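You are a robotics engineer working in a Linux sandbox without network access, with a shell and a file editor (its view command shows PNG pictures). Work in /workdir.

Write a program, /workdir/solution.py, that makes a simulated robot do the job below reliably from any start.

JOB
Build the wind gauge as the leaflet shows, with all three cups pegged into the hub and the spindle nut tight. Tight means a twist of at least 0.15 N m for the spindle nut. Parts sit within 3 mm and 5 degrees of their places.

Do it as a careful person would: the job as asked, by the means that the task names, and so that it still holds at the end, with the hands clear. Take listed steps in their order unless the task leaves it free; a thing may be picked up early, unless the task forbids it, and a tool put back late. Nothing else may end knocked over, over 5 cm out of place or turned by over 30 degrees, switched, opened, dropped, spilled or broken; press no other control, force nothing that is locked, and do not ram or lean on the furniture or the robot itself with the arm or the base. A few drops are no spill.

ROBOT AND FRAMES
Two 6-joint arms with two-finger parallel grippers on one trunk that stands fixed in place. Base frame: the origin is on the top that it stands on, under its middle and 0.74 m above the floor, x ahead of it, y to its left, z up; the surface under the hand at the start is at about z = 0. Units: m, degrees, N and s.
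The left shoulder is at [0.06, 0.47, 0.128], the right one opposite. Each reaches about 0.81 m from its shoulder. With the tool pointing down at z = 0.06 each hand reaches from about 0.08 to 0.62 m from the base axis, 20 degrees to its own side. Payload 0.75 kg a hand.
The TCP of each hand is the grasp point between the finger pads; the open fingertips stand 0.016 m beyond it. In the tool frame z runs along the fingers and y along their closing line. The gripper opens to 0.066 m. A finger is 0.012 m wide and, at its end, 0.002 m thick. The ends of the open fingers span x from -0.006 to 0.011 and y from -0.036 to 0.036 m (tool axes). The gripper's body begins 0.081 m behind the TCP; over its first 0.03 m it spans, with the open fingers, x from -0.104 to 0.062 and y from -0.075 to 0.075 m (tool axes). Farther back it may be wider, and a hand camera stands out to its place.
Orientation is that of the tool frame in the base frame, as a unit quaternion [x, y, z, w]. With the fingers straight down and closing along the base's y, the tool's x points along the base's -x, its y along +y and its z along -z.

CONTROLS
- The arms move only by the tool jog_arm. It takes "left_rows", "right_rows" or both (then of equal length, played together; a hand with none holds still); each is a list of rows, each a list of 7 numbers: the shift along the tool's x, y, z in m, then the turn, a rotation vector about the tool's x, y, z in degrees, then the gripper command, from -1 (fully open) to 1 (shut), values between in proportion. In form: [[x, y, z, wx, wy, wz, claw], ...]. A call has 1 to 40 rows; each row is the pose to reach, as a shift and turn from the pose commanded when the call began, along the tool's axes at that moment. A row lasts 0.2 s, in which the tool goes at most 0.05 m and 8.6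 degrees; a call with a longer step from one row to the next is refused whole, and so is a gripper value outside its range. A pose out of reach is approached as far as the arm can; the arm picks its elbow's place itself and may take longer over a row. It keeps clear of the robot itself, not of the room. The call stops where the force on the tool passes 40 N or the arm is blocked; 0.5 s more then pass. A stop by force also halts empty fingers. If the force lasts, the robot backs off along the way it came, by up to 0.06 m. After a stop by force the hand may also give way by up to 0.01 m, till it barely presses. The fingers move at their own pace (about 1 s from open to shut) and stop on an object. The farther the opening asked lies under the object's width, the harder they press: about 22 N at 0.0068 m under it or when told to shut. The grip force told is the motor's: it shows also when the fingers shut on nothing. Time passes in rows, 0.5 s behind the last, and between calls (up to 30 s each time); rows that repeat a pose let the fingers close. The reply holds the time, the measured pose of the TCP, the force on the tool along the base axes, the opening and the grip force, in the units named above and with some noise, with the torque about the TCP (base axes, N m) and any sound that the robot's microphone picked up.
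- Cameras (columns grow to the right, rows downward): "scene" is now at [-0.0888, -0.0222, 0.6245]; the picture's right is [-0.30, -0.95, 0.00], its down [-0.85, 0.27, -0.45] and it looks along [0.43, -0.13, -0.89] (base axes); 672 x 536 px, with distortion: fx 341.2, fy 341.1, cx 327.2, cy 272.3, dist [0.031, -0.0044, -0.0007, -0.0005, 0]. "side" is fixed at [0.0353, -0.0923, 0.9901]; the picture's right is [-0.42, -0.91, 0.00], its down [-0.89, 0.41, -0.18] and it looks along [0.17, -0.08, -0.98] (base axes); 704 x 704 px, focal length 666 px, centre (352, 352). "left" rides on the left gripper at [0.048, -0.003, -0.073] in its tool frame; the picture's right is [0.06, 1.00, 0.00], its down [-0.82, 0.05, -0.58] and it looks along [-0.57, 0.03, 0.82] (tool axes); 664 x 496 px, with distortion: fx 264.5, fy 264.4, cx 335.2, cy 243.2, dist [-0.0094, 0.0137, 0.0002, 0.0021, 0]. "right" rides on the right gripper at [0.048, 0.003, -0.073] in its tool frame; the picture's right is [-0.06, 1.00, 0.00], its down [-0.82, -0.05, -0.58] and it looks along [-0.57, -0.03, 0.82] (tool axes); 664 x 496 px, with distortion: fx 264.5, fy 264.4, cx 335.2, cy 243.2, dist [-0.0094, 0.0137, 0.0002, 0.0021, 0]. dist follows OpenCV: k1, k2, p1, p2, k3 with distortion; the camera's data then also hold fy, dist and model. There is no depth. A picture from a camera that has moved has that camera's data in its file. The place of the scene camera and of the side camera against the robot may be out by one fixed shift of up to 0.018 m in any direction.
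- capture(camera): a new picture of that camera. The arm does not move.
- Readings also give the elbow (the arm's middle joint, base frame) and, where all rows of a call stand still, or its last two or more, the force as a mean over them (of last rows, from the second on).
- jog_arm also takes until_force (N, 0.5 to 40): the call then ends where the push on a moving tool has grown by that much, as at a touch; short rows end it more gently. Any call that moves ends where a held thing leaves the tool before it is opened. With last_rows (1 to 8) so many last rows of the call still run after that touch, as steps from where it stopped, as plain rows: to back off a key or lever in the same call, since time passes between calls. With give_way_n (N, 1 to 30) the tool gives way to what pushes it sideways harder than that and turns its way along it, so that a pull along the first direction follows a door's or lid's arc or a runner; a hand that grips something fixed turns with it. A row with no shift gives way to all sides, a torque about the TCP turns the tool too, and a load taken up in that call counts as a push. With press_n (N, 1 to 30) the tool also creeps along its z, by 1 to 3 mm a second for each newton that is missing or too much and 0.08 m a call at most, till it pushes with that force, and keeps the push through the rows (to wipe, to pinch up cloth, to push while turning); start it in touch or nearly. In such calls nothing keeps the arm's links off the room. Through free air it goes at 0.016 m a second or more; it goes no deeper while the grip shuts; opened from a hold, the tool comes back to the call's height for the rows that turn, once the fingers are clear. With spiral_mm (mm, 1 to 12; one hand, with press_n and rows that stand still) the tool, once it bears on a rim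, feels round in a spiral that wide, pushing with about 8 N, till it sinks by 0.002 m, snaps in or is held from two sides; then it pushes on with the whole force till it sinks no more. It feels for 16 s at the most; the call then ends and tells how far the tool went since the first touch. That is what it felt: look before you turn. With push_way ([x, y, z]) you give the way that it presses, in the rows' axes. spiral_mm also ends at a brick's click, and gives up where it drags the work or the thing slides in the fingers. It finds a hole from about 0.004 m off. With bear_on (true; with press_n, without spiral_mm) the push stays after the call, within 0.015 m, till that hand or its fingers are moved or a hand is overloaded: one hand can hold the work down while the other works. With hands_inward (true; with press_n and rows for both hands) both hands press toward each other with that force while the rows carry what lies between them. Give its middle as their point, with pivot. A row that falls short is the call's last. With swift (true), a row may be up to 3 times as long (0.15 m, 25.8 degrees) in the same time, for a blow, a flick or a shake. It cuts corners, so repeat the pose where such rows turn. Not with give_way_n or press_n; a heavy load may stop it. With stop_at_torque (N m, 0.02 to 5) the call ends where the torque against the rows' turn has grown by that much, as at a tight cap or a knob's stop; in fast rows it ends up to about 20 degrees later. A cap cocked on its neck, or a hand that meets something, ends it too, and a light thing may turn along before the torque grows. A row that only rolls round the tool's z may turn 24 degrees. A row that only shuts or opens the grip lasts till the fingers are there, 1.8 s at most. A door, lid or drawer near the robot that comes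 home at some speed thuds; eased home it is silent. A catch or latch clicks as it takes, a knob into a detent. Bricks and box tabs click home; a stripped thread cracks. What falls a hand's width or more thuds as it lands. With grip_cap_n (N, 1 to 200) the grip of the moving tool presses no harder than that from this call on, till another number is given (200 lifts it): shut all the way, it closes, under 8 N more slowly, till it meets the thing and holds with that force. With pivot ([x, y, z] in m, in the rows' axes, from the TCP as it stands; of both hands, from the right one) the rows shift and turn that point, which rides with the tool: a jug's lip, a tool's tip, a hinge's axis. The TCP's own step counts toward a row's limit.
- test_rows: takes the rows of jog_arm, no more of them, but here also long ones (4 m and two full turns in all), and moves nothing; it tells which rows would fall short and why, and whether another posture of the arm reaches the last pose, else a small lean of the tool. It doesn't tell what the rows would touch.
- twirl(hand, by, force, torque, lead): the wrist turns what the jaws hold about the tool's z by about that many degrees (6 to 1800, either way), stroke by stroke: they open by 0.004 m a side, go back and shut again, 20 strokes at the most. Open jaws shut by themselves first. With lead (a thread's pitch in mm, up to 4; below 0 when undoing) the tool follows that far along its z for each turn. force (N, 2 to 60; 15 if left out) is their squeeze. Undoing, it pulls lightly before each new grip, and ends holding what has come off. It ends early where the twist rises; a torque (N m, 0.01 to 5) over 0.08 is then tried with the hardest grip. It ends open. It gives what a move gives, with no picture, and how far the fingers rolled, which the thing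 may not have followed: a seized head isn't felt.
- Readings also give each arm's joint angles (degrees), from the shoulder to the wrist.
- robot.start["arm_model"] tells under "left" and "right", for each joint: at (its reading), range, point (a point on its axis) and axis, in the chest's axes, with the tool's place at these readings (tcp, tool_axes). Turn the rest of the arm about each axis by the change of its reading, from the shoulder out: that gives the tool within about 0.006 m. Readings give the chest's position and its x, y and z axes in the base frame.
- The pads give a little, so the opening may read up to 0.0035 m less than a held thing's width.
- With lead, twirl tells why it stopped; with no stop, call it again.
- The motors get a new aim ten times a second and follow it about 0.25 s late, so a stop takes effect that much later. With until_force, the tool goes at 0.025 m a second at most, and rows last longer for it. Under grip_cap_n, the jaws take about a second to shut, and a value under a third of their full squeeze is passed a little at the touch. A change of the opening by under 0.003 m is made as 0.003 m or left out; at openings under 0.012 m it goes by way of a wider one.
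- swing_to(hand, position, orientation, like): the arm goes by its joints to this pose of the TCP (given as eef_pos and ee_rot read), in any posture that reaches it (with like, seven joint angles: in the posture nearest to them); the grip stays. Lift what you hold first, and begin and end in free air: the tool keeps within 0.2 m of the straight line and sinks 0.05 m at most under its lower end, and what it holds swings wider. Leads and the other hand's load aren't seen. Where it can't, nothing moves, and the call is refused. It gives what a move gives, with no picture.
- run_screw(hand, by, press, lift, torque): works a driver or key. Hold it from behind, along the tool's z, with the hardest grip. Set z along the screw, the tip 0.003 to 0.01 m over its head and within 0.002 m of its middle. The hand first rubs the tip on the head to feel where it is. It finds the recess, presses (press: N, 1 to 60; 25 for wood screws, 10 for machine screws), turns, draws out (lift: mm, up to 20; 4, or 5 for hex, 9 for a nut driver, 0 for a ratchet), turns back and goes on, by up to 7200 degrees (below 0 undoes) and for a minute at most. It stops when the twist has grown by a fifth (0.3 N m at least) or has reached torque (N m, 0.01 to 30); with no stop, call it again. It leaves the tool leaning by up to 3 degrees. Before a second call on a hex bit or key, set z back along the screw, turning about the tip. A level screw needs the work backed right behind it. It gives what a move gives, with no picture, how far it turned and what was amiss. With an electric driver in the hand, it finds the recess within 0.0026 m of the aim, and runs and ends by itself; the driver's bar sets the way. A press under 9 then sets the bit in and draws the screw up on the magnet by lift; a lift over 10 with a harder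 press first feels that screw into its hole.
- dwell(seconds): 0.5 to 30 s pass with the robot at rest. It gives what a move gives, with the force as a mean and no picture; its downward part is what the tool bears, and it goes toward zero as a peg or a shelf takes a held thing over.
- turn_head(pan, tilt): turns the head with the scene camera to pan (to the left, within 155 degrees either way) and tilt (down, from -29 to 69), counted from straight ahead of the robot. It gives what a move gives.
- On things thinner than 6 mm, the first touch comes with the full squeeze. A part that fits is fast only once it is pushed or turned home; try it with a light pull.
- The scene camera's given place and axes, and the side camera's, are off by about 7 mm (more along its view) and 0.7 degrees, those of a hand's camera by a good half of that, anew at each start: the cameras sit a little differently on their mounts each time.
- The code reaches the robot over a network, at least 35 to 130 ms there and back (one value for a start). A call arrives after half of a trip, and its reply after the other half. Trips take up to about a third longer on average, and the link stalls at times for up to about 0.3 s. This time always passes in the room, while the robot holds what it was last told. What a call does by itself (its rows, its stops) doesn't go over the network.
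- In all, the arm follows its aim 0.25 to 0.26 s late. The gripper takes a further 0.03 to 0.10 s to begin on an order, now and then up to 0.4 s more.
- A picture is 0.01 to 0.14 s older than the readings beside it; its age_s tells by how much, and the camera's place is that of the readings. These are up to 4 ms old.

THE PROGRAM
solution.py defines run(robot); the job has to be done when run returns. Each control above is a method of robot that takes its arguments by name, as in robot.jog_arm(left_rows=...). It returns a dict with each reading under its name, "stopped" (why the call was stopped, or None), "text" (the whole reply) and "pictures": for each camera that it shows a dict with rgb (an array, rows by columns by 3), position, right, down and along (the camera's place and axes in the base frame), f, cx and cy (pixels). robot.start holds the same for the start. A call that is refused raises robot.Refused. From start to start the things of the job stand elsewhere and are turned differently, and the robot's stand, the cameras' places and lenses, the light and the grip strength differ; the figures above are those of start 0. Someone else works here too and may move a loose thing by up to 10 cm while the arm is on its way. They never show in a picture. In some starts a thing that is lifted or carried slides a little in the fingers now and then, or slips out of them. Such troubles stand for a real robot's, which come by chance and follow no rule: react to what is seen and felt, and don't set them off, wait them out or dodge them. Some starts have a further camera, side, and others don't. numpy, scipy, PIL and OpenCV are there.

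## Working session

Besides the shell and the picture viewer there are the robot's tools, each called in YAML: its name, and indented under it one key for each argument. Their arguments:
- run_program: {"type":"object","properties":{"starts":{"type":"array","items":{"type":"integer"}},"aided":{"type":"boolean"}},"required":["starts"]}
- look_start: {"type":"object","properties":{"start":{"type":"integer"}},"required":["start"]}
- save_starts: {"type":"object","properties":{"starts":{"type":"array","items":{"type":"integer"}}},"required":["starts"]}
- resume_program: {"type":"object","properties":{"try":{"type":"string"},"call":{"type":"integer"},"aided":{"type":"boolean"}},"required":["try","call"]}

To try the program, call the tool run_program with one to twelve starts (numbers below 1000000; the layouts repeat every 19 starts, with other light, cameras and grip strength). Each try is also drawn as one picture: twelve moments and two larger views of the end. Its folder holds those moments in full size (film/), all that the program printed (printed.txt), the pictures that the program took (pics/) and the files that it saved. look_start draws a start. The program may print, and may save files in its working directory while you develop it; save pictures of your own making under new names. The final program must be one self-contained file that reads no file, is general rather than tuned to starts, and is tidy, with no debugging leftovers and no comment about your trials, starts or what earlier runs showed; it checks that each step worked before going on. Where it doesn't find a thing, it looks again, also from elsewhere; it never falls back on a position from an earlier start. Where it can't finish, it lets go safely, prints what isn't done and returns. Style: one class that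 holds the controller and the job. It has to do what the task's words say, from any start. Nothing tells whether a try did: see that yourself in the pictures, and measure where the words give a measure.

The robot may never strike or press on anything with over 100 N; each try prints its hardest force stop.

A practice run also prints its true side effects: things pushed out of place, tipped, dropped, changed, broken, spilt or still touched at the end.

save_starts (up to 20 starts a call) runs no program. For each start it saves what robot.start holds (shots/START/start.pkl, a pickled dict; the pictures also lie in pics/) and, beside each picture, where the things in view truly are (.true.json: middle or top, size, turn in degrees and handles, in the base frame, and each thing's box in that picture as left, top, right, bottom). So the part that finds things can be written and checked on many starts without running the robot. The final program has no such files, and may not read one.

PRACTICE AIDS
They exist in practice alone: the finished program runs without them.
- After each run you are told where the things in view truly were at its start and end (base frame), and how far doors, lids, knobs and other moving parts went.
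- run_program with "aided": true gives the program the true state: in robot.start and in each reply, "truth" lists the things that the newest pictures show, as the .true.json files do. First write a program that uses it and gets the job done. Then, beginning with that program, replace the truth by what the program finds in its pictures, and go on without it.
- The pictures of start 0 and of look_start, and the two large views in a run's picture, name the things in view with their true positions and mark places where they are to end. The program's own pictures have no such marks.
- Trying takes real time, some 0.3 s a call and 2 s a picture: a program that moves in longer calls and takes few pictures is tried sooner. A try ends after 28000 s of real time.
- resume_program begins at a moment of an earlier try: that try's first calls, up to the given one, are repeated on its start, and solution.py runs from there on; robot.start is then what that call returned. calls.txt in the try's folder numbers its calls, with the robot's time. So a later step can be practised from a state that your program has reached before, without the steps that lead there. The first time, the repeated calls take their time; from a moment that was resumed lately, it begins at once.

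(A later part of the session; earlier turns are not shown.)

```bash
cd /workdir; ls; ls src ex runs; wc -l src/*.py ex/*.py *.py
```

```text
ba.py
build.py
camerr.pkl
dev.py
ex
fingerfit.pkl
fitfinger.py
fitfinger_model.py
fitparts.py
geo.py
harness.py
kin.py
mont.py
mount.pkl
p0.pkl
p1.pkl
p2.pkl
parts.py
pics
runs
shots
solution.py
src
start0
t1.py
t10.py
t11.py
t2.py
t3.py
t4.py
t5.py
t6.py
t7.py
t8.py
t9.py
v
vis.py
ex:
common.py
e1.py
e2.py
e3.py
e4.py
e5.py
e6.py
e7.py
e8.py

runs:
002_start1
003_start0
004_start0
004_start4
004_start5
005_start0
005_start4
006_start4
006_start7
007_start0
007_start5
008_start0
009_start0
010_start0
011_start0
012_start0
013_start0
014_start0
015_start0
016_start0

src:
a_geometry.py
b_shapes.py
c_vision.py
d_motion.py
   150 src/a_geometry.py
    97 src/b_shapes.py
   159 src/c_vision.py
   271 src/d_motion.py
    73 ex/common.py
    21 ex/e1.py
    16 ex/e2.py
    24 ex/e3.py
    22 ex/e4.py
    23 ex/e5.py
    26 ex/e6.py
     5 ex/e7.py
    31 ex/e8.py
    50 ba.py
    17 build.py
    12 dev.py
    40 fitfinger.py
     5 fitfinger_model.py
    62 fitparts.py
    75 geo.py
    62 harness.py
    32 kin.py
    15 mont.py
    27 parts.py
   851 solution.py
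    13 t1.py
    10 t10.py
    34 t11.py
    21 t2.py
    29 t3.py
    12 t4.py
    36 t5.py
    23 t6.py
    31 t7.py
    41 t8.py
    14 t9.py
   160 vis.py
  2590 total
```

```bash
cd /workdir; cat src/a_geometry.py src/b_shapes.py
```

```text
"""Builds the wind gauge: bearing, hub, three cups, rain cap and nut on the foot's spindle.

The hand cameras first calibrate both arms against the foot. Every part is then found by fitting its
outline to pictures: on the table, again in the fingers, and once more where it has been put.
"""
from types import SimpleNamespace as Record

import cv2
import numpy as np
from scipy.optimize import least_squares
from scipy.spatial import ConvexHull
from scipy.spatial.transform import Rotation

# ---------------------------------------------------------------- poses and arm kinematics

X, Y, Z = np.eye(3)
MM, DEG = 1e-3, np.pi / 180
SIDE = {'left': -1, 'right': 1}
UPPER_ARM, FOREARM, HAND = np.array([0.0595, 0, 0.3]), 0.3, 0.1997
AXES = (Z, Y, Y, Z, Y, Z)
LIMITS = DEG * np.array([[-172, 172], [-100, 68], [4, 174], [-172, 172], [-102, 123], [-172, 172]])
MASSES = ((1, (0.02, 0, 0.2), 0.8), (2, (0, 0, 0.11), 0.32), (3, (0, 0, 0.25), 0.41),
          (4, (0, 0, 0.04), 0.12), (5, (-0.01, 0, 0.09), 0.55))
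GIVE = DEG * np.array([0.4, 0.17, 0.17, 2.5, 0.4, 3.0])  # of each joint, per N m
FRICTION = DEG * np.array([0.24, 0.55, 0.43, 0.1, 0.14, 0.3])  # the lead that a joint needs to move


def unit(v):
    v = np.asarray(v, float)
    return v / np.maximum(np.linalg.norm(v, axis=-1, keepdims=True), 1e-12)


def norm(v):
    return np.linalg.norm(v, axis=-1)


def turn(vector):
    return cv2.Rodrigues(np.asarray(vector, float))[0]


def about(axis, degrees):
    return turn(np.asarray(axis, float) * degrees * DEG)


def rotvec(R):
    return Rotation.from_matrix(R[:3, :3]).as_rotvec()


def pose(R=None, p=(0, 0, 0)):
    T = np.eye(4)
    if R is not None:
        T[:3, :3] = R
    T[:3, 3] = p
    return T


def shift(p):
    return pose(None, p)


def nudge(x):
    """The pose for a shift and a rotation vector."""
    return pose(turn(x[3:6]), x[:3])


def inv(T):
    return pose(T[:3, :3].T, -T[:3, :3].T @ T[:3, 3])


def apply(T, P):
    return np.asarray(P, float) @ T[:3, :3].T + T[:3, 3]


def gap(A, B):
    """The shift and turn from pose A to pose B, in base axes."""
    return np.r_[B[:3, 3] - A[:3, 3], rotvec(B[:3, :3] @ A[:3, :3].T)]


def moved(T, x):
    return pose(turn(x[3:6]) @ T[:3, :3], T[:3, 3] + x[:3])


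def angle(a, b):
    return np.degrees(np.arccos(np.clip(unit(a) @ unit(b), -1, 1)))


def heading(v):
    return np.degrees(np.arctan2(v[1], v[0]))


def down(yaw=0, lean=0):
    """A tool that points down; its camera is on the side away from yaw, and lean tips the fingers toward yaw."""
    return about(Z, yaw) @ about(Y, -lean) @ np.diag([-1., 1, -1])


def shoulder(hand):
    return np.array([0.06, -0.47 * SIDE[hand], 0.128])


def links(hand, q):
    """The frame after each of the six joints, and the tool's."""
    frames, T = [], np.eye(4)
    for axis, a, step in zip(AXES, q, (shoulder(hand), 0 * Z, UPPER_ARM, 0 * Z, FOREARM * Z, 0 * Z)):
        T = T @ pose(turn(axis * a), step)
        frames.append(T)
    return frames + [T @ shift(HAND * Z)]


def tool_at(hand, q):
    return links(hand, q)[-1]


def jacobian(frames, point):
    axes = np.array([T[:3, :3] @ axis for T, axis in zip(frames, AXES)])
    return np.vstack([np.cross(axes, [point - T[:3, 3] for T in frames[:6]]).T, axes.T])


def postures(hand, T):
    """All joint angles, elbow up, that put the tool at T."""
    wrist = T[:3, 3] - HAND * T[:3, 2] - shoulder(hand)
    a, d = norm(UPPER_ARM), norm(wrist)
    if not 0.1 < d < a + FOREARM - 0.002:
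        return []
    bend = np.arccos((d * d - a * a - FOREARM ** 2) / (2 * a * FOREARM))
    crook = np.arctan2(UPPER_ARM[0], UPPER_ARM[2])
    q0 = np.arctan2(wrist[1], wrist[0])
    q1 = np.arctan2(norm(wrist[:2]), wrist[2]) - np.arctan2(FOREARM * np.sin(bend), a + FOREARM * np.cos(bend)) - crook
    q2 = bend + crook
    W = (turn(Z * q0) @ turn(Y * (q1 + q2))).T @ T[:3, :3]
    both = [np.array([q0, q1, q2, np.arctan2(s * W[1, 2], s * W[0, 2]), s * np.arccos(np.clip(W[2, 2], -1, 1)),
                      np.arctan2(s * W[2, 1], -s * W[2, 0])]) for s in (1, -1)]
    return [q for q in both if np.all(q > LIMITS[:, 0]) and np.all(q < LIMITS[:, 1])]


def posture_near(hand, T, q):
    return min(postures(hand, T), key=lambda p: np.abs(p - q).sum(), default=None)


def sag(hand, q):
    """How far each joint's command has to lead for it to bear the arm's weight."""
    frames = links(hand, q)
    torque = np.zeros(6)
    for last, centre, mass in MASSES:
        torque[:last + 1] += 9.81 * mass * jacobian(frames, apply(frames[last], centre))[2, :last + 1]
    return GIVE * torque


def mirror(hand):
    """The signs between an arm's readings and the joint angles used here."""
    return np.array([SIDE[hand], 1, 1, SIDE[hand], 1, SIDE[hand]])
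# ---------------------------------------------------------------- shapes (given in mm)


def ring(r, z, n=48):
    a = (np.arange(n) + 0.5) * 2 * np.pi / n
    r = r / np.sqrt(np.cos(np.pi / n))
    return np.column_stack([r * np.cos(a), r * np.sin(a), np.full(n, float(z))])


def lathe(*profile, n=48):
    return np.vstack([ring(r, z, n) for r, z in profile])


def box(xs, ys, zs):
    return np.array([[x, y, z] for x in xs for y in ys for z in zs], float)


def make_shape(colour, solids, marks=()):
    """solids: (corners, colour) of convex pieces; marks: (loop, normal of its face, colour within or '')."""
    corners, edges, normals, sharp, colours, planes = [], [], [], [], [], []
    for points, paint in solids:
        first = sum(map(len, corners))
        hull = ConvexHull(points * MM)
        n = hull.equations[:, :3]
        planes.append(np.unique(hull.equations.round(6), axis=0))
        corners.append(points)
        for i, (face, others) in enumerate(zip(hull.simplices, hull.neighbors)):
            for j, k in enumerate(others):
                if paint and k > i and n[i] @ n[k] < 0.99999:
                    edges.append(np.delete(face, j) + first)
                    normals.append((n[i], n[k]))
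                    sharp.append(n[i] @ n[k] < 0.8)
                    colours.append(paint)
    for loop, normal, paint in marks:
        first = sum(map(len, corners))
        corners.append(loop)
        for i in range(len(loop)):
            edges.append((first + i, first + (i + 1) % len(loop)))
            normals.append((normal, normal))
            sharp.append(True)
            colours.append(paint)
    V, E = np.vstack(corners) * MM, np.array(edges)
    along = np.vstack([np.linspace(a, b, 2 + int(norm(b - a) / (6 * MM))) for a, b in V[E]])
    cloud = along[np.unique((along / (5 * MM)).round(), axis=0, return_index=True)[1]]
    return Record(colour=colour, V=V, E=E, N=np.array(normals, float), sharp=np.array(sharp), colours=np.array(colours),
                  planes=planes, cloud=cloud, middle=(V.min(0) + V.max(0)) / 2)


def in_bowl(points):
    return points @ about(X, -90).T + [72.6, 0, 20.9]


THIRDS = [about(Z, a) for a in (0, 120, 240)]
MOUTH = box((11.6, 24.8), (-6.3, 6.3), (20.3,))[[0, 2, 3, 1]]
BOWL = lathe(*[(25 * np.cos(a), -25 * np.sin(a)) for a in np.arange(10) * np.pi / 19.5], n=40)
SHAPES = {
    'foot': make_shape('green', [(lathe((65, 0), (65, 10.3), (18.6, 19.1), n=72), 'green'),
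                                 (lathe((14.6, 19.1), (11.9, 66.3), n=32), 'green'),
                                 (lathe((11.9, 66.3), (19.9, 74.4), (19.9, 82.9)), 'green'),
                                 (lathe((5, 78), (5, 135.7), n=24), 'steel'),
                                 (lathe((2.7, 135.7), (2.7, 151), n=16), 'steel')], [(ring(15.4, 82.9), Z, '')]),
    'bearing': make_shape('red', [(lathe((15, 0), (15, 13.8), n=32), 'steel')],
                          [(ring(7.7, 13.8, 32), Z, 'red'), (ring(12.6, 13.8, 32)[::-1], Z, 'red')]),
    'hub': make_shape('black', [(lathe((28.9, 0), (28.9, 2.8)), 'black'), (lathe((10.4, 2.8), (10.4, 30.3), n=32), 'black')]
                      + [(box((8.4, 26.9), (-9.3, 9.3), (2.8, 20.3)) @ R.T, 'black') for R in THIRDS],
                      [(ring(5.25, 30.3, 24), Z, '')] + [(MOUTH @ R.T, Z, '') for R in THIRDS]),
    'cup': make_shape('red', [(np.vstack([box((-6, 6), (-6, 6), (1.4, 24.7)), box((-4.5, 4.5), (-4.5, 4.5), (0,))]), 'red'),
                              (box((6, 48.6), (-3.8, 3.8), (17.3, 24.5)), 'red'), (in_bowl(BOWL), 'red')],
                      [(in_bowl(ring(22.7, 0, 40)), Y, '')]),
    'cap': make_shape('white', [(lathe((28, 0), (28, 7.8), (8.2, 11.8)), 'white')], [(ring(5.15, 11.8, 24)[::-1], Z, '')]),
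    'nut': make_shape('black', [(lathe((12.8, 0), (12.8, 13.5), n=32), 'black')], [(ring(3.2, 13.5, 16), Z, '')]),
}
FINGER = make_shape('black', [
    (np.vstack([[[-1.4, -0.2, 15.7], [8.1, 0.1, 16.6], [-1.4, 1.8, 15.7], [8.1, 1.7, 16.6]],
                box((-23.6, 20.9), (5.9, 28.1), (-45.7,))]), 'black'),
    (box((-5, 26), (7, 31), (-70, -33)), ''), (box((-28, 20), (6, 31), (-90, -43)), '')])
BODY = make_shape('black', [(box((-104, 62), (-75, 75), (-200, -81)), 'black'), (box((25, 85), (-25, 25), (-115, -55)), 'black')])


def fingers(opening):
    """The poses of both fingers in the tool's frame."""
    return [np.diag([1., s, 1, 1]) @ shift(Y * opening / 2) for s in (1, -1)]


def distance(shape, P):
    """About how far points lie outside a shape."""
    return np.min([(P @ planes[:, :3].T + planes[:, 3]).max(1) for planes in shape.planes], axis=0)


def hits(shape, eye, P, grow=0.0, upto=1.0):
    """Which of the sight lines from the eye to the points pass through the shape."""
    out = np.zeros(len(P), bool)
    for planes in shape.planes:
        rate = (P - eye) @ planes[:, :3].T
        t = (grow - planes[:, :3] @ eye - planes[:, 3]) / np.where(np.abs(rate) < 1e-12, 1e-12, rate)
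        out |= np.where(rate < 0, t, 0).max(1, initial=0) < np.where(rate >= 0, t, upto).min(1, initial=upto)
    return out
```

```bash
cd /workdir; cat src/c_vision.py
```

```text
# ---------------------------------------------------------------- pictures


def soft(x, at, width):
    return 1 / (1 + np.exp(np.clip((at - x) / width, -30, 30)))


def likeness(rgb, colour):
    """From 0 to 1: how much each pixel looks like the colour."""
    r, g, b = np.moveaxis(np.log(np.maximum(rgb, 0) + 6), -1, 0)
    top, redness = rgb.max(-1), r - g - 0.55 * (g - b)
    if colour == 'red':
        return soft(redness, 0.3, 0.04)
    if colour == 'green':
        return soft(-redness, 0.09, 0.03)
    neutral = soft(redness, -0.15, 0.03) * soft(-redness, -0.3, 0.04)
    if colour == 'white':
        return neutral * soft(b - r, -0.44, 0.04) * soft(top, 85, 8)
    return neutral * soft(40 * np.clip(b - r, -0.8, 0) - top, -88, 8)


def camera_pose(picture):
    axes = np.column_stack([picture['right'], picture['down'], picture['along']])
    return pose(Rotation.from_matrix(axes).as_matrix(), picture['position'])


def make_view(picture):
    """A picture with its lens and place; its colours are balanced on the wooden table."""
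    rgb = picture['rgb'].astype(np.float32)
    r, g, b = np.moveaxis(np.log(rgb + 6), -1, 0)
    wood = (r - g > 0.12) & (r - g < 0.5) & (g - b > 0.25) & (g - b < 0.7) & (rgb[..., 1] > 70)
    if wood.mean() > 0.03:
        rgb = rgb * (np.float32([168, 124, 80]) / np.median(rgb[wood], axis=0))
    K = np.array([[picture['f'], 0, picture['cx'] - 0.5], [0, picture.get('fy', picture['f']), picture['cy'] - 0.5], [0, 0, 1]])
    return Record(rgb=rgb, T=camera_pose(picture), K=K, dist=np.array(picture.get('dist', np.zeros(5)), float), blockers=[])


def project(view, P):
    """Pixels of points in the camera's frame."""
    z = np.maximum(P[..., 2], 1e-4)
    x, y = P[..., 0] / z, P[..., 1] / z
    k1, k2, p1, p2, k3 = view.dist
    r2 = np.minimum(x * x + y * y, 3.0)
    k = 1 + r2 * (k1 + r2 * (k2 + r2 * k3))
    return np.stack([view.K[0, 0] * (x * k + 2 * p1 * x * y + p2 * (r2 + 2 * x * x)) + view.K[0, 2],
                     view.K[1, 1] * (y * k + p1 * (r2 + 2 * y * y) + 2 * p2 * x * y) + view.K[1, 2]], -1)


def on_level(view, uv, z):
    """The points at height z that pixels show."""
    xy = cv2.undistortPoints(np.asarray(uv, float).reshape(-1, 1, 2), view.K, view.dist).reshape(-1, 2)
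    rays = np.column_stack([xy, np.ones(len(xy))]) @ view.T[:3, :3].T
    return view.T[:3, 3] + rays * ((z - view.T[2, 3]) / np.minimum(rays[:, 2:], -1e-3))


def sample(image, uv):
    uv = np.clip(uv, -5, 5000).astype(np.float32)
    return cv2.remap(image, uv[..., 0], uv[..., 1], cv2.INTER_LINEAR, borderMode=cv2.BORDER_REPLICATE)


def outline(view, shape, T, blockers=(), spacing=3.0):
    """Points on the edges that a camera sees of a shape at T, behind blockers; all poses in the camera's frame."""
    eye = inv(T)[:3, 3]
    A, B = shape.V[shape.E[:, 0]], shape.V[shape.E[:, 1]]
    facing = np.einsum('ijk,ik->ij', shape.N, eye - A) > 0
    rim = facing[:, 0] != facing[:, 1]
    e = np.flatnonzero((rim | shape.sharp & facing[:, 0]) & (apply(T, A)[:, 2] > 0.01) & (apply(T, B)[:, 2] > 0.01))
    length = np.minimum(norm(project(view, apply(T, A[e])) - project(view, apply(T, B[e]))), 900)
    ends = np.cumsum(length)
    s = np.arange(spacing / 2, ends[-1] if len(e) else 0, spacing)
    i = np.searchsorted(ends, s)
    t, e = 1 - (ends[i] - s) / length[i], e[i]
    P = A[e] + t[:, None] * (B[e] - A[e])
    uv = project(view, apply(T, P))
    ok = (uv > 4).all(1) & (uv < np.array(view.rgb.shape[1::-1]) - 5).all(1) & ~hits(shape, eye, P, -1e-4)
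    ok &= np.minimum(t, 1 - t) * length[i] > 1.5 * (length[i] > 12)
    for other, place in blockers:
        M = inv(place) @ T
        ok &= ~hits(other, apply(M, eye), apply(M, P - 1.2 * MM * unit(P - eye)), 0.8 * MM)
    e, P, uv = e[ok], P[ok], uv[ok]
    side = unit(np.cross(B[e] - A[e], P - eye))
    side *= np.where(np.sum(side * shape.N[e].sum(1), 1) * rim[e] < 0, -1, 1)[:, None]
    n = unit(project(view, apply(T, P + 1e-5 * unit(B[e] - A[e]))) - uv)[:, ::-1] * [1, -1]
    n *= np.sign(np.sum(n * (project(view, apply(T, P + 1e-5 * side)) - uv), 1))[:, None]
    outer = rim[e] & ~hits(shape, eye, P + 2 * side * norm(P - eye)[:, None] / view.K[0, 0], upto=9.0)
    painted = np.all(shape.N[e, 0] == shape.N[e, 1], 1) & (shape.colours[e] != '')
    return Record(P=P, uv=uv, n=n, outer=outer | painted, colours=shape.colours[e])


def find_edges(view, line, reach):
    """How far along its normal each point of an outline finds an edge, and how clear that edge is."""
    s = np.arange(-reach - 3, reach + 3.1, 0.5)
    at = line.uv[:, None] + s[:, None] * line.n[:, None]
    c = np.mean([sample(view.rgb, at + k * line.n[:, None, ::-1] * [1, -1]) for k in (-1, 0, 1)], axis=0)
    root = 20 * np.sqrt(c + 4)
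    step = sum(norm(np.roll(root, k, 1) - np.roll(root, -k, 1)) for k in (1, 2)) / 2
    fits = np.full(step.shape, 0.5)
    for colour in set(line.colours[line.outer]) - {'steel'}:
        m = line.outer & (line.colours == colour)
        like = likeness(c[m], colour)
        fits[m] = np.roll(like, 4, 1) * (1 - 0.8 * np.roll(like, -4, 1))
    peak = (step >= np.roll(step, 1, 1)) & (step > np.roll(step, -1, 1)) & (np.abs(s) <= reach) & (step > 5)
    clear = fits * peak * step / (step + 25)
    best = np.argmax(clear * np.exp(-0.7 * (s / reach) ** 2), 1).clip(1, len(s) - 2)
    rows = np.arange(len(best))
    a, b, d = step[rows, best - 1], step[rows, best], step[rows, best + 1]
    return s[best] + 0.25 * np.clip((d - a) / np.maximum(2 * b - a - d, 1e-6), -1, 1), clear[rows, best]


def fit_edges(terms, spread, reaches):
    """Fits numbers x, which spread so much about zero, till outlines lie on edges.

    A term is (view, shape, pose in the camera's frame as a function of x, blockers).
    Gives x and, for each term, the share of its outline that found an edge and the outline's length.
    """
    x, prior = np.zeros(len(spread)), np.diag(1 / np.square(spread))
    for reach in reaches:
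        rows, shares = [], []
        for view, shape, place, blockers in terms:
            line = outline(view, shape, place(x), blockers)
            if line.outer.sum() < 5:
                shares.append((0, 0))
                continue
            off, clear = find_edges(view, line, reach)
            J = [np.sum((project(view, apply(place(x + 1e-6 * e), line.P)) - line.uv) * line.n, 1) / 1e-6 for e in np.eye(len(x))]
            rows.append((np.transpose(J), off, clear * (line.outer | (reach < 2.6))))
            shares.append((np.mean(((np.abs(off) < 1.1) & (clear > 0.12))[line.outer]), line.outer.sum()))
        if not rows:
            break
        J, off, clear = map(np.concatenate, zip(*rows))
        step = 0 * x
        for k in range(1, 6):
            w = clear / (1 + ((off - J @ step) / max(0.5, reach * 0.6 ** k)) ** 2) ** 2 / max(1, reach / 2) ** 2
            step = np.linalg.solve(prior + J.T @ (J * w[:, None]), J.T @ (w * off) - prior @ x)
        x = x + step
    return x, np.array(shares)


def colour_map(view, colour, blur):
    return cv2.GaussianBlur(likeness(view.rgb, colour).astype(np.float32), (0, 0), blur)


def contrasts(view, like, shape, T, shifts, blockers=(), depth=2.5):
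    """For each shift of a shape at T (camera's frame): how much more of its colour is within its outline than around."""
    line = outline(view, shape, T, blockers)
    use = np.flatnonzero(line.outer & (line.colours == shape.colour))
    if len(use) < 6:
        return np.zeros(len(shifts))
    use = use[::1 + len(use) // 120]
    uv = project(view, apply(T, line.P[use]) + shifts[:, None])
    return np.mean(sample(like, uv - depth * line.n[use]) - sample(like, uv + depth * line.n[use]), 1)


def grid(*axes):
    return np.stack(np.meshgrid(*axes), -1).reshape(-1, len(axes)).astype(float)


def span(reach, step):
    return np.arange(-round(reach / step), round(reach / step) + 1) * step
```

```bash
cd /workdir; cat src/d_motion.py
```

```text
# ---------------------------------------------------------------- the controller and the job

OPEN = 0.066
TRAVEL_HEIGHT = 0.25
POLE = lathe(*[(58 if z < 90 else 35, z) for z in range(0, 600, 20)], n=24) * MM


class Setback(Exception):
    """A step did not work out."""


class WindGaugeBuilder:
    def __init__(self, robot):
        self.robot = robot
        self.arms = {hand: Record(hand=hand, offset=np.zeros(6), trim=np.zeros((2, 6)), claw=-1.0, held=None, hold=None)
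                     for hand in SIDE}
        self.left, self.right = self.arms['left'], self.arms['right']
        self.note(robot.start)
        for arm in self.arms.values():
            arm.mount = inv(self.tool(arm)) @ camera_pose(robot.start['pictures'][arm.hand])
            arm.aim = tool_at(arm.hand, arm.read + sag(arm.hand, arm.read))
        self.things, self.fixtures, self.sightings = [], {'pole': POLE}, []
        self.foot = None

    # ------------------------------------------------------------ readings

    def note(self, reply):
        """Takes in a reply; the joint angles are refined by the finer reading of the tool's pose."""
        for hand, arm in self.arms.items():
            q = DEG * np.delete(reply[hand + '_joint angles'], 2) * mirror(hand)
            told = pose(Rotation.from_quat(reply[hand + '_ee_rot']).as_matrix(), reply[hand + '_eef_pos'])
            frames, weight = links(hand, q), np.repeat([1 / (0.1 * MM), 1 / (0.05 * DEG)], 3)
            A = np.vstack([jacobian(frames, frames[-1][:3, 3]) * weight[:, None], np.eye(6) / (0.04 * DEG)])
            arm.read = q + np.linalg.lstsq(A, np.r_[gap(frames[-1], told) * weight, np.zeros(6)], rcond=None)[0]
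            arm.opening = max(reply[hand + '_grip_width'], 0.0)
        return reply

    @staticmethod
    def joints(arm):
        return arm.read + arm.offset

    def tool(self, arm):
        return tool_at(arm.hand, self.joints(arm))

    # ------------------------------------------------------------ moving

    @staticmethod
    def command(arm, q, way, force=None):
        """The pose to ask for so that the soft joints, moving that way, end at q and the tool pushes with the force."""
        lead = sag(arm.hand, q) + way * (FRICTION + np.where(way > 0, arm.trim[0], arm.trim[1]))
        if force is not None:
            frames = links(arm.hand, q)
            lead += GIVE * (force @ jacobian(frames, frames[-1][:3, 3])[:3])
        return q - arm.offset + lead

    def jog(self, arm, aims, **options):
        """Plays commanded poses as rows."""
        path = []
        for A, B in zip([arm.aim] + aims, aims):
            step = gap(A, B)
            count = int(max(norm(step[:3]) / 0.03, norm(step[3:]) / (7 * DEG))) + 1
            path += [moved(A, step * (k + 1) / count) for k in range(count)]
        while path:
            steps = [inv(arm.aim) @ T for T in path[:40]]
            rows = [[*map(float, D[:3, 3]), *map(float, rotvec(D) / DEG), float(arm.claw)] for D in steps]
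            reply = self.note(self.robot.jog_arm(**{arm.hand + '_rows': rows}, **options))
            arm.aim, path = path[:40][-1], path[40:]
            if reply['stopped']:
                arm.aim = tool_at(arm.hand, self.command(arm, self.joints(arm), np.zeros(6)))
                break
        return reply

    def swing(self, arm, q):
        ask = self.command(arm, q, np.sign(q - self.joints(arm)))
        T = tool_at(arm.hand, ask)
        like = np.insert(ask * mirror(arm.hand) / DEG, 2, 0)
        reply = self.note(self.robot.swing_to(hand=arm.hand, position=T[:3, 3].tolist(), like=like.tolist(),
                                              orientation=Rotation.from_matrix(T[:3, :3]).as_quat().tolist()))
        arm.aim = T
        return reply

    def slide(self, arm, goal, speed=0.06, force=None, learn=False, **options):
        """Moves the tool along a straight line."""
        start, q = self.tool(arm), self.joints(arm)
        whole = gap(start, goal)
        count = int(max(norm(whole[:3]) / (0.2 * speed), norm(whole[3:]) / (5 * DEG))) + 1
        aims = []
        for k in range(1, count + 1):
            last, q = q, posture_near(arm.hand, moved(start, whole * k / count), q)
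            if q is None or np.abs(q - last).max() > 40 * DEG:
                raise Setback(f'the {arm.hand} arm cannot reach that far')
            way = np.clip((q - last) * count / (0.1 * DEG), -1, 1)
            aims.append(tool_at(arm.hand, self.command(arm, q, way, force)))
        reply = self.jog(arm, aims + aims[-1:], **options)
        if learn and not reply['stopped']:
            short = np.clip((q - self.joints(arm)) * np.sign(way), -0.25 * DEG, 0.25 * DEG) * (np.abs(way) == 1)
            arm.trim = np.clip(arm.trim + 0.8 * short * [way > 0, way < 0], -FRICTION, 0.8 * DEG)
        return reply

    def settle(self, arm, goal, within=0.6 * MM, tries=7, speed=0.06):
        """Moves the tool through free air and corrects till it is there."""
        for _ in range(tries):
            self.slide(arm, goal, speed, learn=True)
            error = gap(self.tool(arm), goal)
            if norm(error[:3]) < within and norm(error[3:]) < within / 0.08:
                break

    def set_jaws(self, arm, opening):
        arm.claw = 1 - 2 * opening / OPEN
        return self.jog(arm, [arm.aim] * 2)

    # ------------------------------------------------------------ keeping clear

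    def obstacles(self, skip=()):
        clouds = [apply(t.T, t.shape.cloud) for t in self.things
                  if not any(t is s for s in (*skip, self.left.held, self.right.held))]
        return np.vstack(clouds + list(self.fixtures.values()))

    def clearance(self, arm, q, points, opening=None, load=None):
        """The least distance of the arm, its hand and a load (shape, pose in the hand) from the points and the table."""
        frames = links(arm.hand, q)
        T = frames[-1]
        solids = [(BODY, T)] + [(FINGER, T @ F) for F in fingers(arm.opening if opening is None else opening)]
        if load:
            solids.append((load[0], T @ load[1]))
        room = min(apply(place, shape.V)[:, 2].min() for shape, place in solids) + 10 * MM
        for shape, place in solids:
            P = apply(inv(place), points)
            near = P[((P > shape.V.min(0) - 0.04) & (P < shape.V.max(0) + 0.04)).all(1)]
            room = min(room, distance(shape, near).min(initial=0.04))
        elbow, wrist = frames[2][:3, 3], frames[4][:3, 3]
        along = np.clip((points - elbow) @ (wrist - elbow) / FOREARM ** 2, 0, 1)
        return min(room, norm(points - elbow - along[:, None] * (wrist - elbow)).min() - 0.05, wrist[2] - 0.05)

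    def travel(self, arm, q):
        """Swings to joint angles by the first way that keeps clear of everything."""
        points, start = self.obstacles(), self.joints(arm)
        load = arm.held and (arm.held.shape, arm.hold)
        room = lambda p: self.clearance(arm, p, points, load=load)
        need = min(0.02, room(start) - 2 * MM, room(q) - 2 * MM)
        ways = [[]] + [[self.raised(arm, p, height) for p in ends] for height in (0.16, TRAVEL_HEIGHT, 0.32)
                       for ends in ([start], [q], [start, q])]
        best = None
        for way in ways:
            stops = [start, *way, q]
            least = min(room(p) for a, b in zip(stops, stops[1:])
                        for p in np.linspace(a, b, 2 + int(np.abs(b - a) @ [30, 30, 20, 12, 12, 6])))
            if best is None or least > best[0]:
                best = least, stops
            if least >= need:
                break
        for a, b in zip(best[1], best[1][1:]):
            if np.abs(b - a).max() > 0.2 * DEG:
                self.swing(arm, b)

    @staticmethod
    def raised(arm, q, height):
        """The posture lifted toward a height, as far as the arm reaches."""
        T = tool_at(arm.hand, q)
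        for _ in range(int((height - T[2, 3]) / 0.02)):
            T = shift(0.02 * Z) @ T
            higher = posture_near(arm.hand, T, q)
            if higher is None or np.abs(higher - q).max() > 30 * DEG:
                higher = q - [0, 2.5 * DEG, 0, 0, 0, 0]
                T = tool_at(arm.hand, higher)
            q = higher
        return q

    def go(self, arm, goal):
        q = posture_near(arm.hand, goal, self.joints(arm) * [1, 1, 1, 0, 1, 1])
        if q is None:
            raise Setback(f'the {arm.hand} arm cannot reach that far')
        self.travel(arm, q)

    def park(self, arm):
        self.go(arm, pose(down(), [0.3, -0.47 * SIDE[arm.hand], TRAVEL_HEIGHT]))

    # ------------------------------------------------------------ seeing

    def look(self, arm):
        """A view from a hand's camera."""
        view = make_view(self.robot.capture(camera=arm.hand)['pictures'][arm.hand])
        view.arm, view.read, view.opening = arm, arm.read, arm.opening
        return self.placed(view)

    @staticmethod
    def placed(view):
        arm = view.arm
        view.T = tool_at(arm.hand, view.read + arm.offset) @ arm.mount
        view.blockers = [(FINGER, inv(arm.mount) @ F) for F in fingers(view.opening)]
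        return view

    def blockers(self, view, thing):
        """What may hide a thing in a view."""
        others = [(t.shape, t.T) for t in self.things if t is not thing and not any(t is a.held for a in self.arms.values())]
        others += [(a.held.shape, self.tool(a) @ a.hold) for a in self.arms.values() if a.held and a.held is not thing]
        return view.blockers + [(shape, inv(view.T) @ T) for shape, T in others]

    def refine(self, thing, T, views, spread, reaches=(6, 4, 3, 2, 2), axes=np.eye(3)):
        """Fits a thing's pose; spread is in mm and degrees along the axes. Gives the pose and the share of the outline seen."""
        frame = pose(axes, apply(T, thing.shape.middle))
        at = lambda x: frame @ nudge(x) @ inv(frame) @ T
        terms = [(v, thing.shape, lambda x, v=v: inv(v.T) @ at(x), self.blockers(v, thing)) for v in views]
        x, shares = fit_edges(terms, np.array(spread) * np.repeat([MM, DEG], 3), reaches)
        return at(x), shares[-1, 0] * (shares[-1, 1] > 12)

    def search(self, thing, view, poses, shifts, blur=1.5):
        """Of the poses, each shifted in all those ways, the one whose colour fills the outline best."""
        like, found = colour_map(view, thing.shape.colour, blur), []
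        for T in poses:
            score = contrasts(view, like, thing.shape, inv(view.T) @ T, shifts @ view.T[:3, :3], view.blockers, blur + 0.7)
            found.append((score.max(), shift(shifts[score.argmax()]) @ T))
        return sorted(found, key=lambda f: -f[0])

    # ------------------------------------------------------------ calibration

    def fit_mount(self, arm, views):
        """Finds where the camera truly sits on the hand from the outlines of the fingers."""
        shifts = grid(span(10, 1.5), span(10, 1.5), span(17, 2.5)) * MM
        score = sum(contrasts(v, colour_map(v, 'black', 3), FINGER, inv(arm.mount) @ F, shifts @ arm.mount[:3, :3], depth=4)
                    for v in views for F in fingers(v.opening))
        mount = shift(-shifts[score.argmax()]) @ arm.mount
        terms = [(v, FINGER, lambda x, F=F: inv(nudge(x) @ mount) @ F, ()) for v in views for F in fingers(v.opening)]
        x, shares = fit_edges(terms, [4 * MM] * 3 + [0.1 * DEG] * 3, (8, 5, 3, 3, 3))
        arm.mount = nudge(x) @ mount
        return shares[:, 0].mean()

    def sight_foot(self, view, reach):
        """Where a view shows the foot, looked for within reach (mm) of where it should be; or None."""
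        T = self.foot.T
        if reach > 5:
            T = self.search(self.foot, view, [T], grid(span(reach, 4), span(reach, 4), span(16, 8)) * MM, 3)[0][1]
        T, share = self.refine(self.foot, T, [view], (10, 10, 10, 5, 5, 0.01), (12, 8, 5, 3, 2, 2)[2 * (reach <= 5):])
        return T if share > 0.8 else None

    def fit_offsets(self):
        """Finds the joint offsets with which all sightings agree on one upright foot."""
        def errors(x):
            rows = []
            for arm, read, seen in self.sightings:
                T = tool_at(arm.hand, read + x[2:].reshape(2, 6)[int(arm is self.right)]) @ seen
                rows += [(apply(T, 0.05 * Z) - [*x[:2], 0.05]) / (0.5 * MM), T[:2, 2] / (0.3 * DEG)]
            return np.concatenate(rows + [x[2:] / np.tile([1.5, 1, 1, 4, 3, 4], 2) / DEG])

        fit = least_squares(errors, np.r_[self.foot.T[:2, 3], self.left.offset, self.right.offset], loss='soft_l1', x_scale=0.01)
        self.foot.T, self.left.offset, self.right.offset = shift([*fit.x[:2], 0]), fit.x[2:8], fit.x[8:]
        return fit.fun[:-12]

    def calibrate(self):
        """Looks at the foot from several sides with each hand."""
        for arm in (self.right, self.left):
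            views = []
            toward = heading(self.foot.T[:3, 3] - shoulder(arm.hand))
            for side, lean, roll in ((0, 10, 0), (-25, 25, 70), (0, 20, 140), (25, 25, -70), (0, 65, -90), (0, 65, 90)):
                for more in (0, 10, 20, 30):
                    R = down(toward + side, lean + more) @ about(Z, roll)
                    T = pose(R, apply(self.foot.T, 0.07 * Z) - R @ [-0.035, 0, 0.16])
                    q = posture_near(arm.hand, T, self.joints(arm) * [1, 1, 1, 0, 1, 1])
                    if q is not None and abs(q[4]) > 12 * DEG and self.clearance(arm, q, self.obstacles()) > 0.035:
                        self.travel(arm, q)
                        self.jog(arm, [arm.aim] * 3)
                        views.append(self.look(arm))
                        break
            print(arm.hand, len(views), 'mount', self.fit_mount(arm, views))
            for view in views:
                T = self.sight_foot(self.placed(view), 48)
                if T is not None:
                    self.sightings.append((arm, view.read, arm.mount @ inv(view.T) @ T))
            self.park(arm)
        r = self.fit_offsets()
        print('cal', len(self.sightings), np.sqrt(np.mean(r.reshape(-1, 5) ** 2, 0)), self.foot.T[:2, 3] / MM, self.left.offset / DEG, self.right.offset / DEG)
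```

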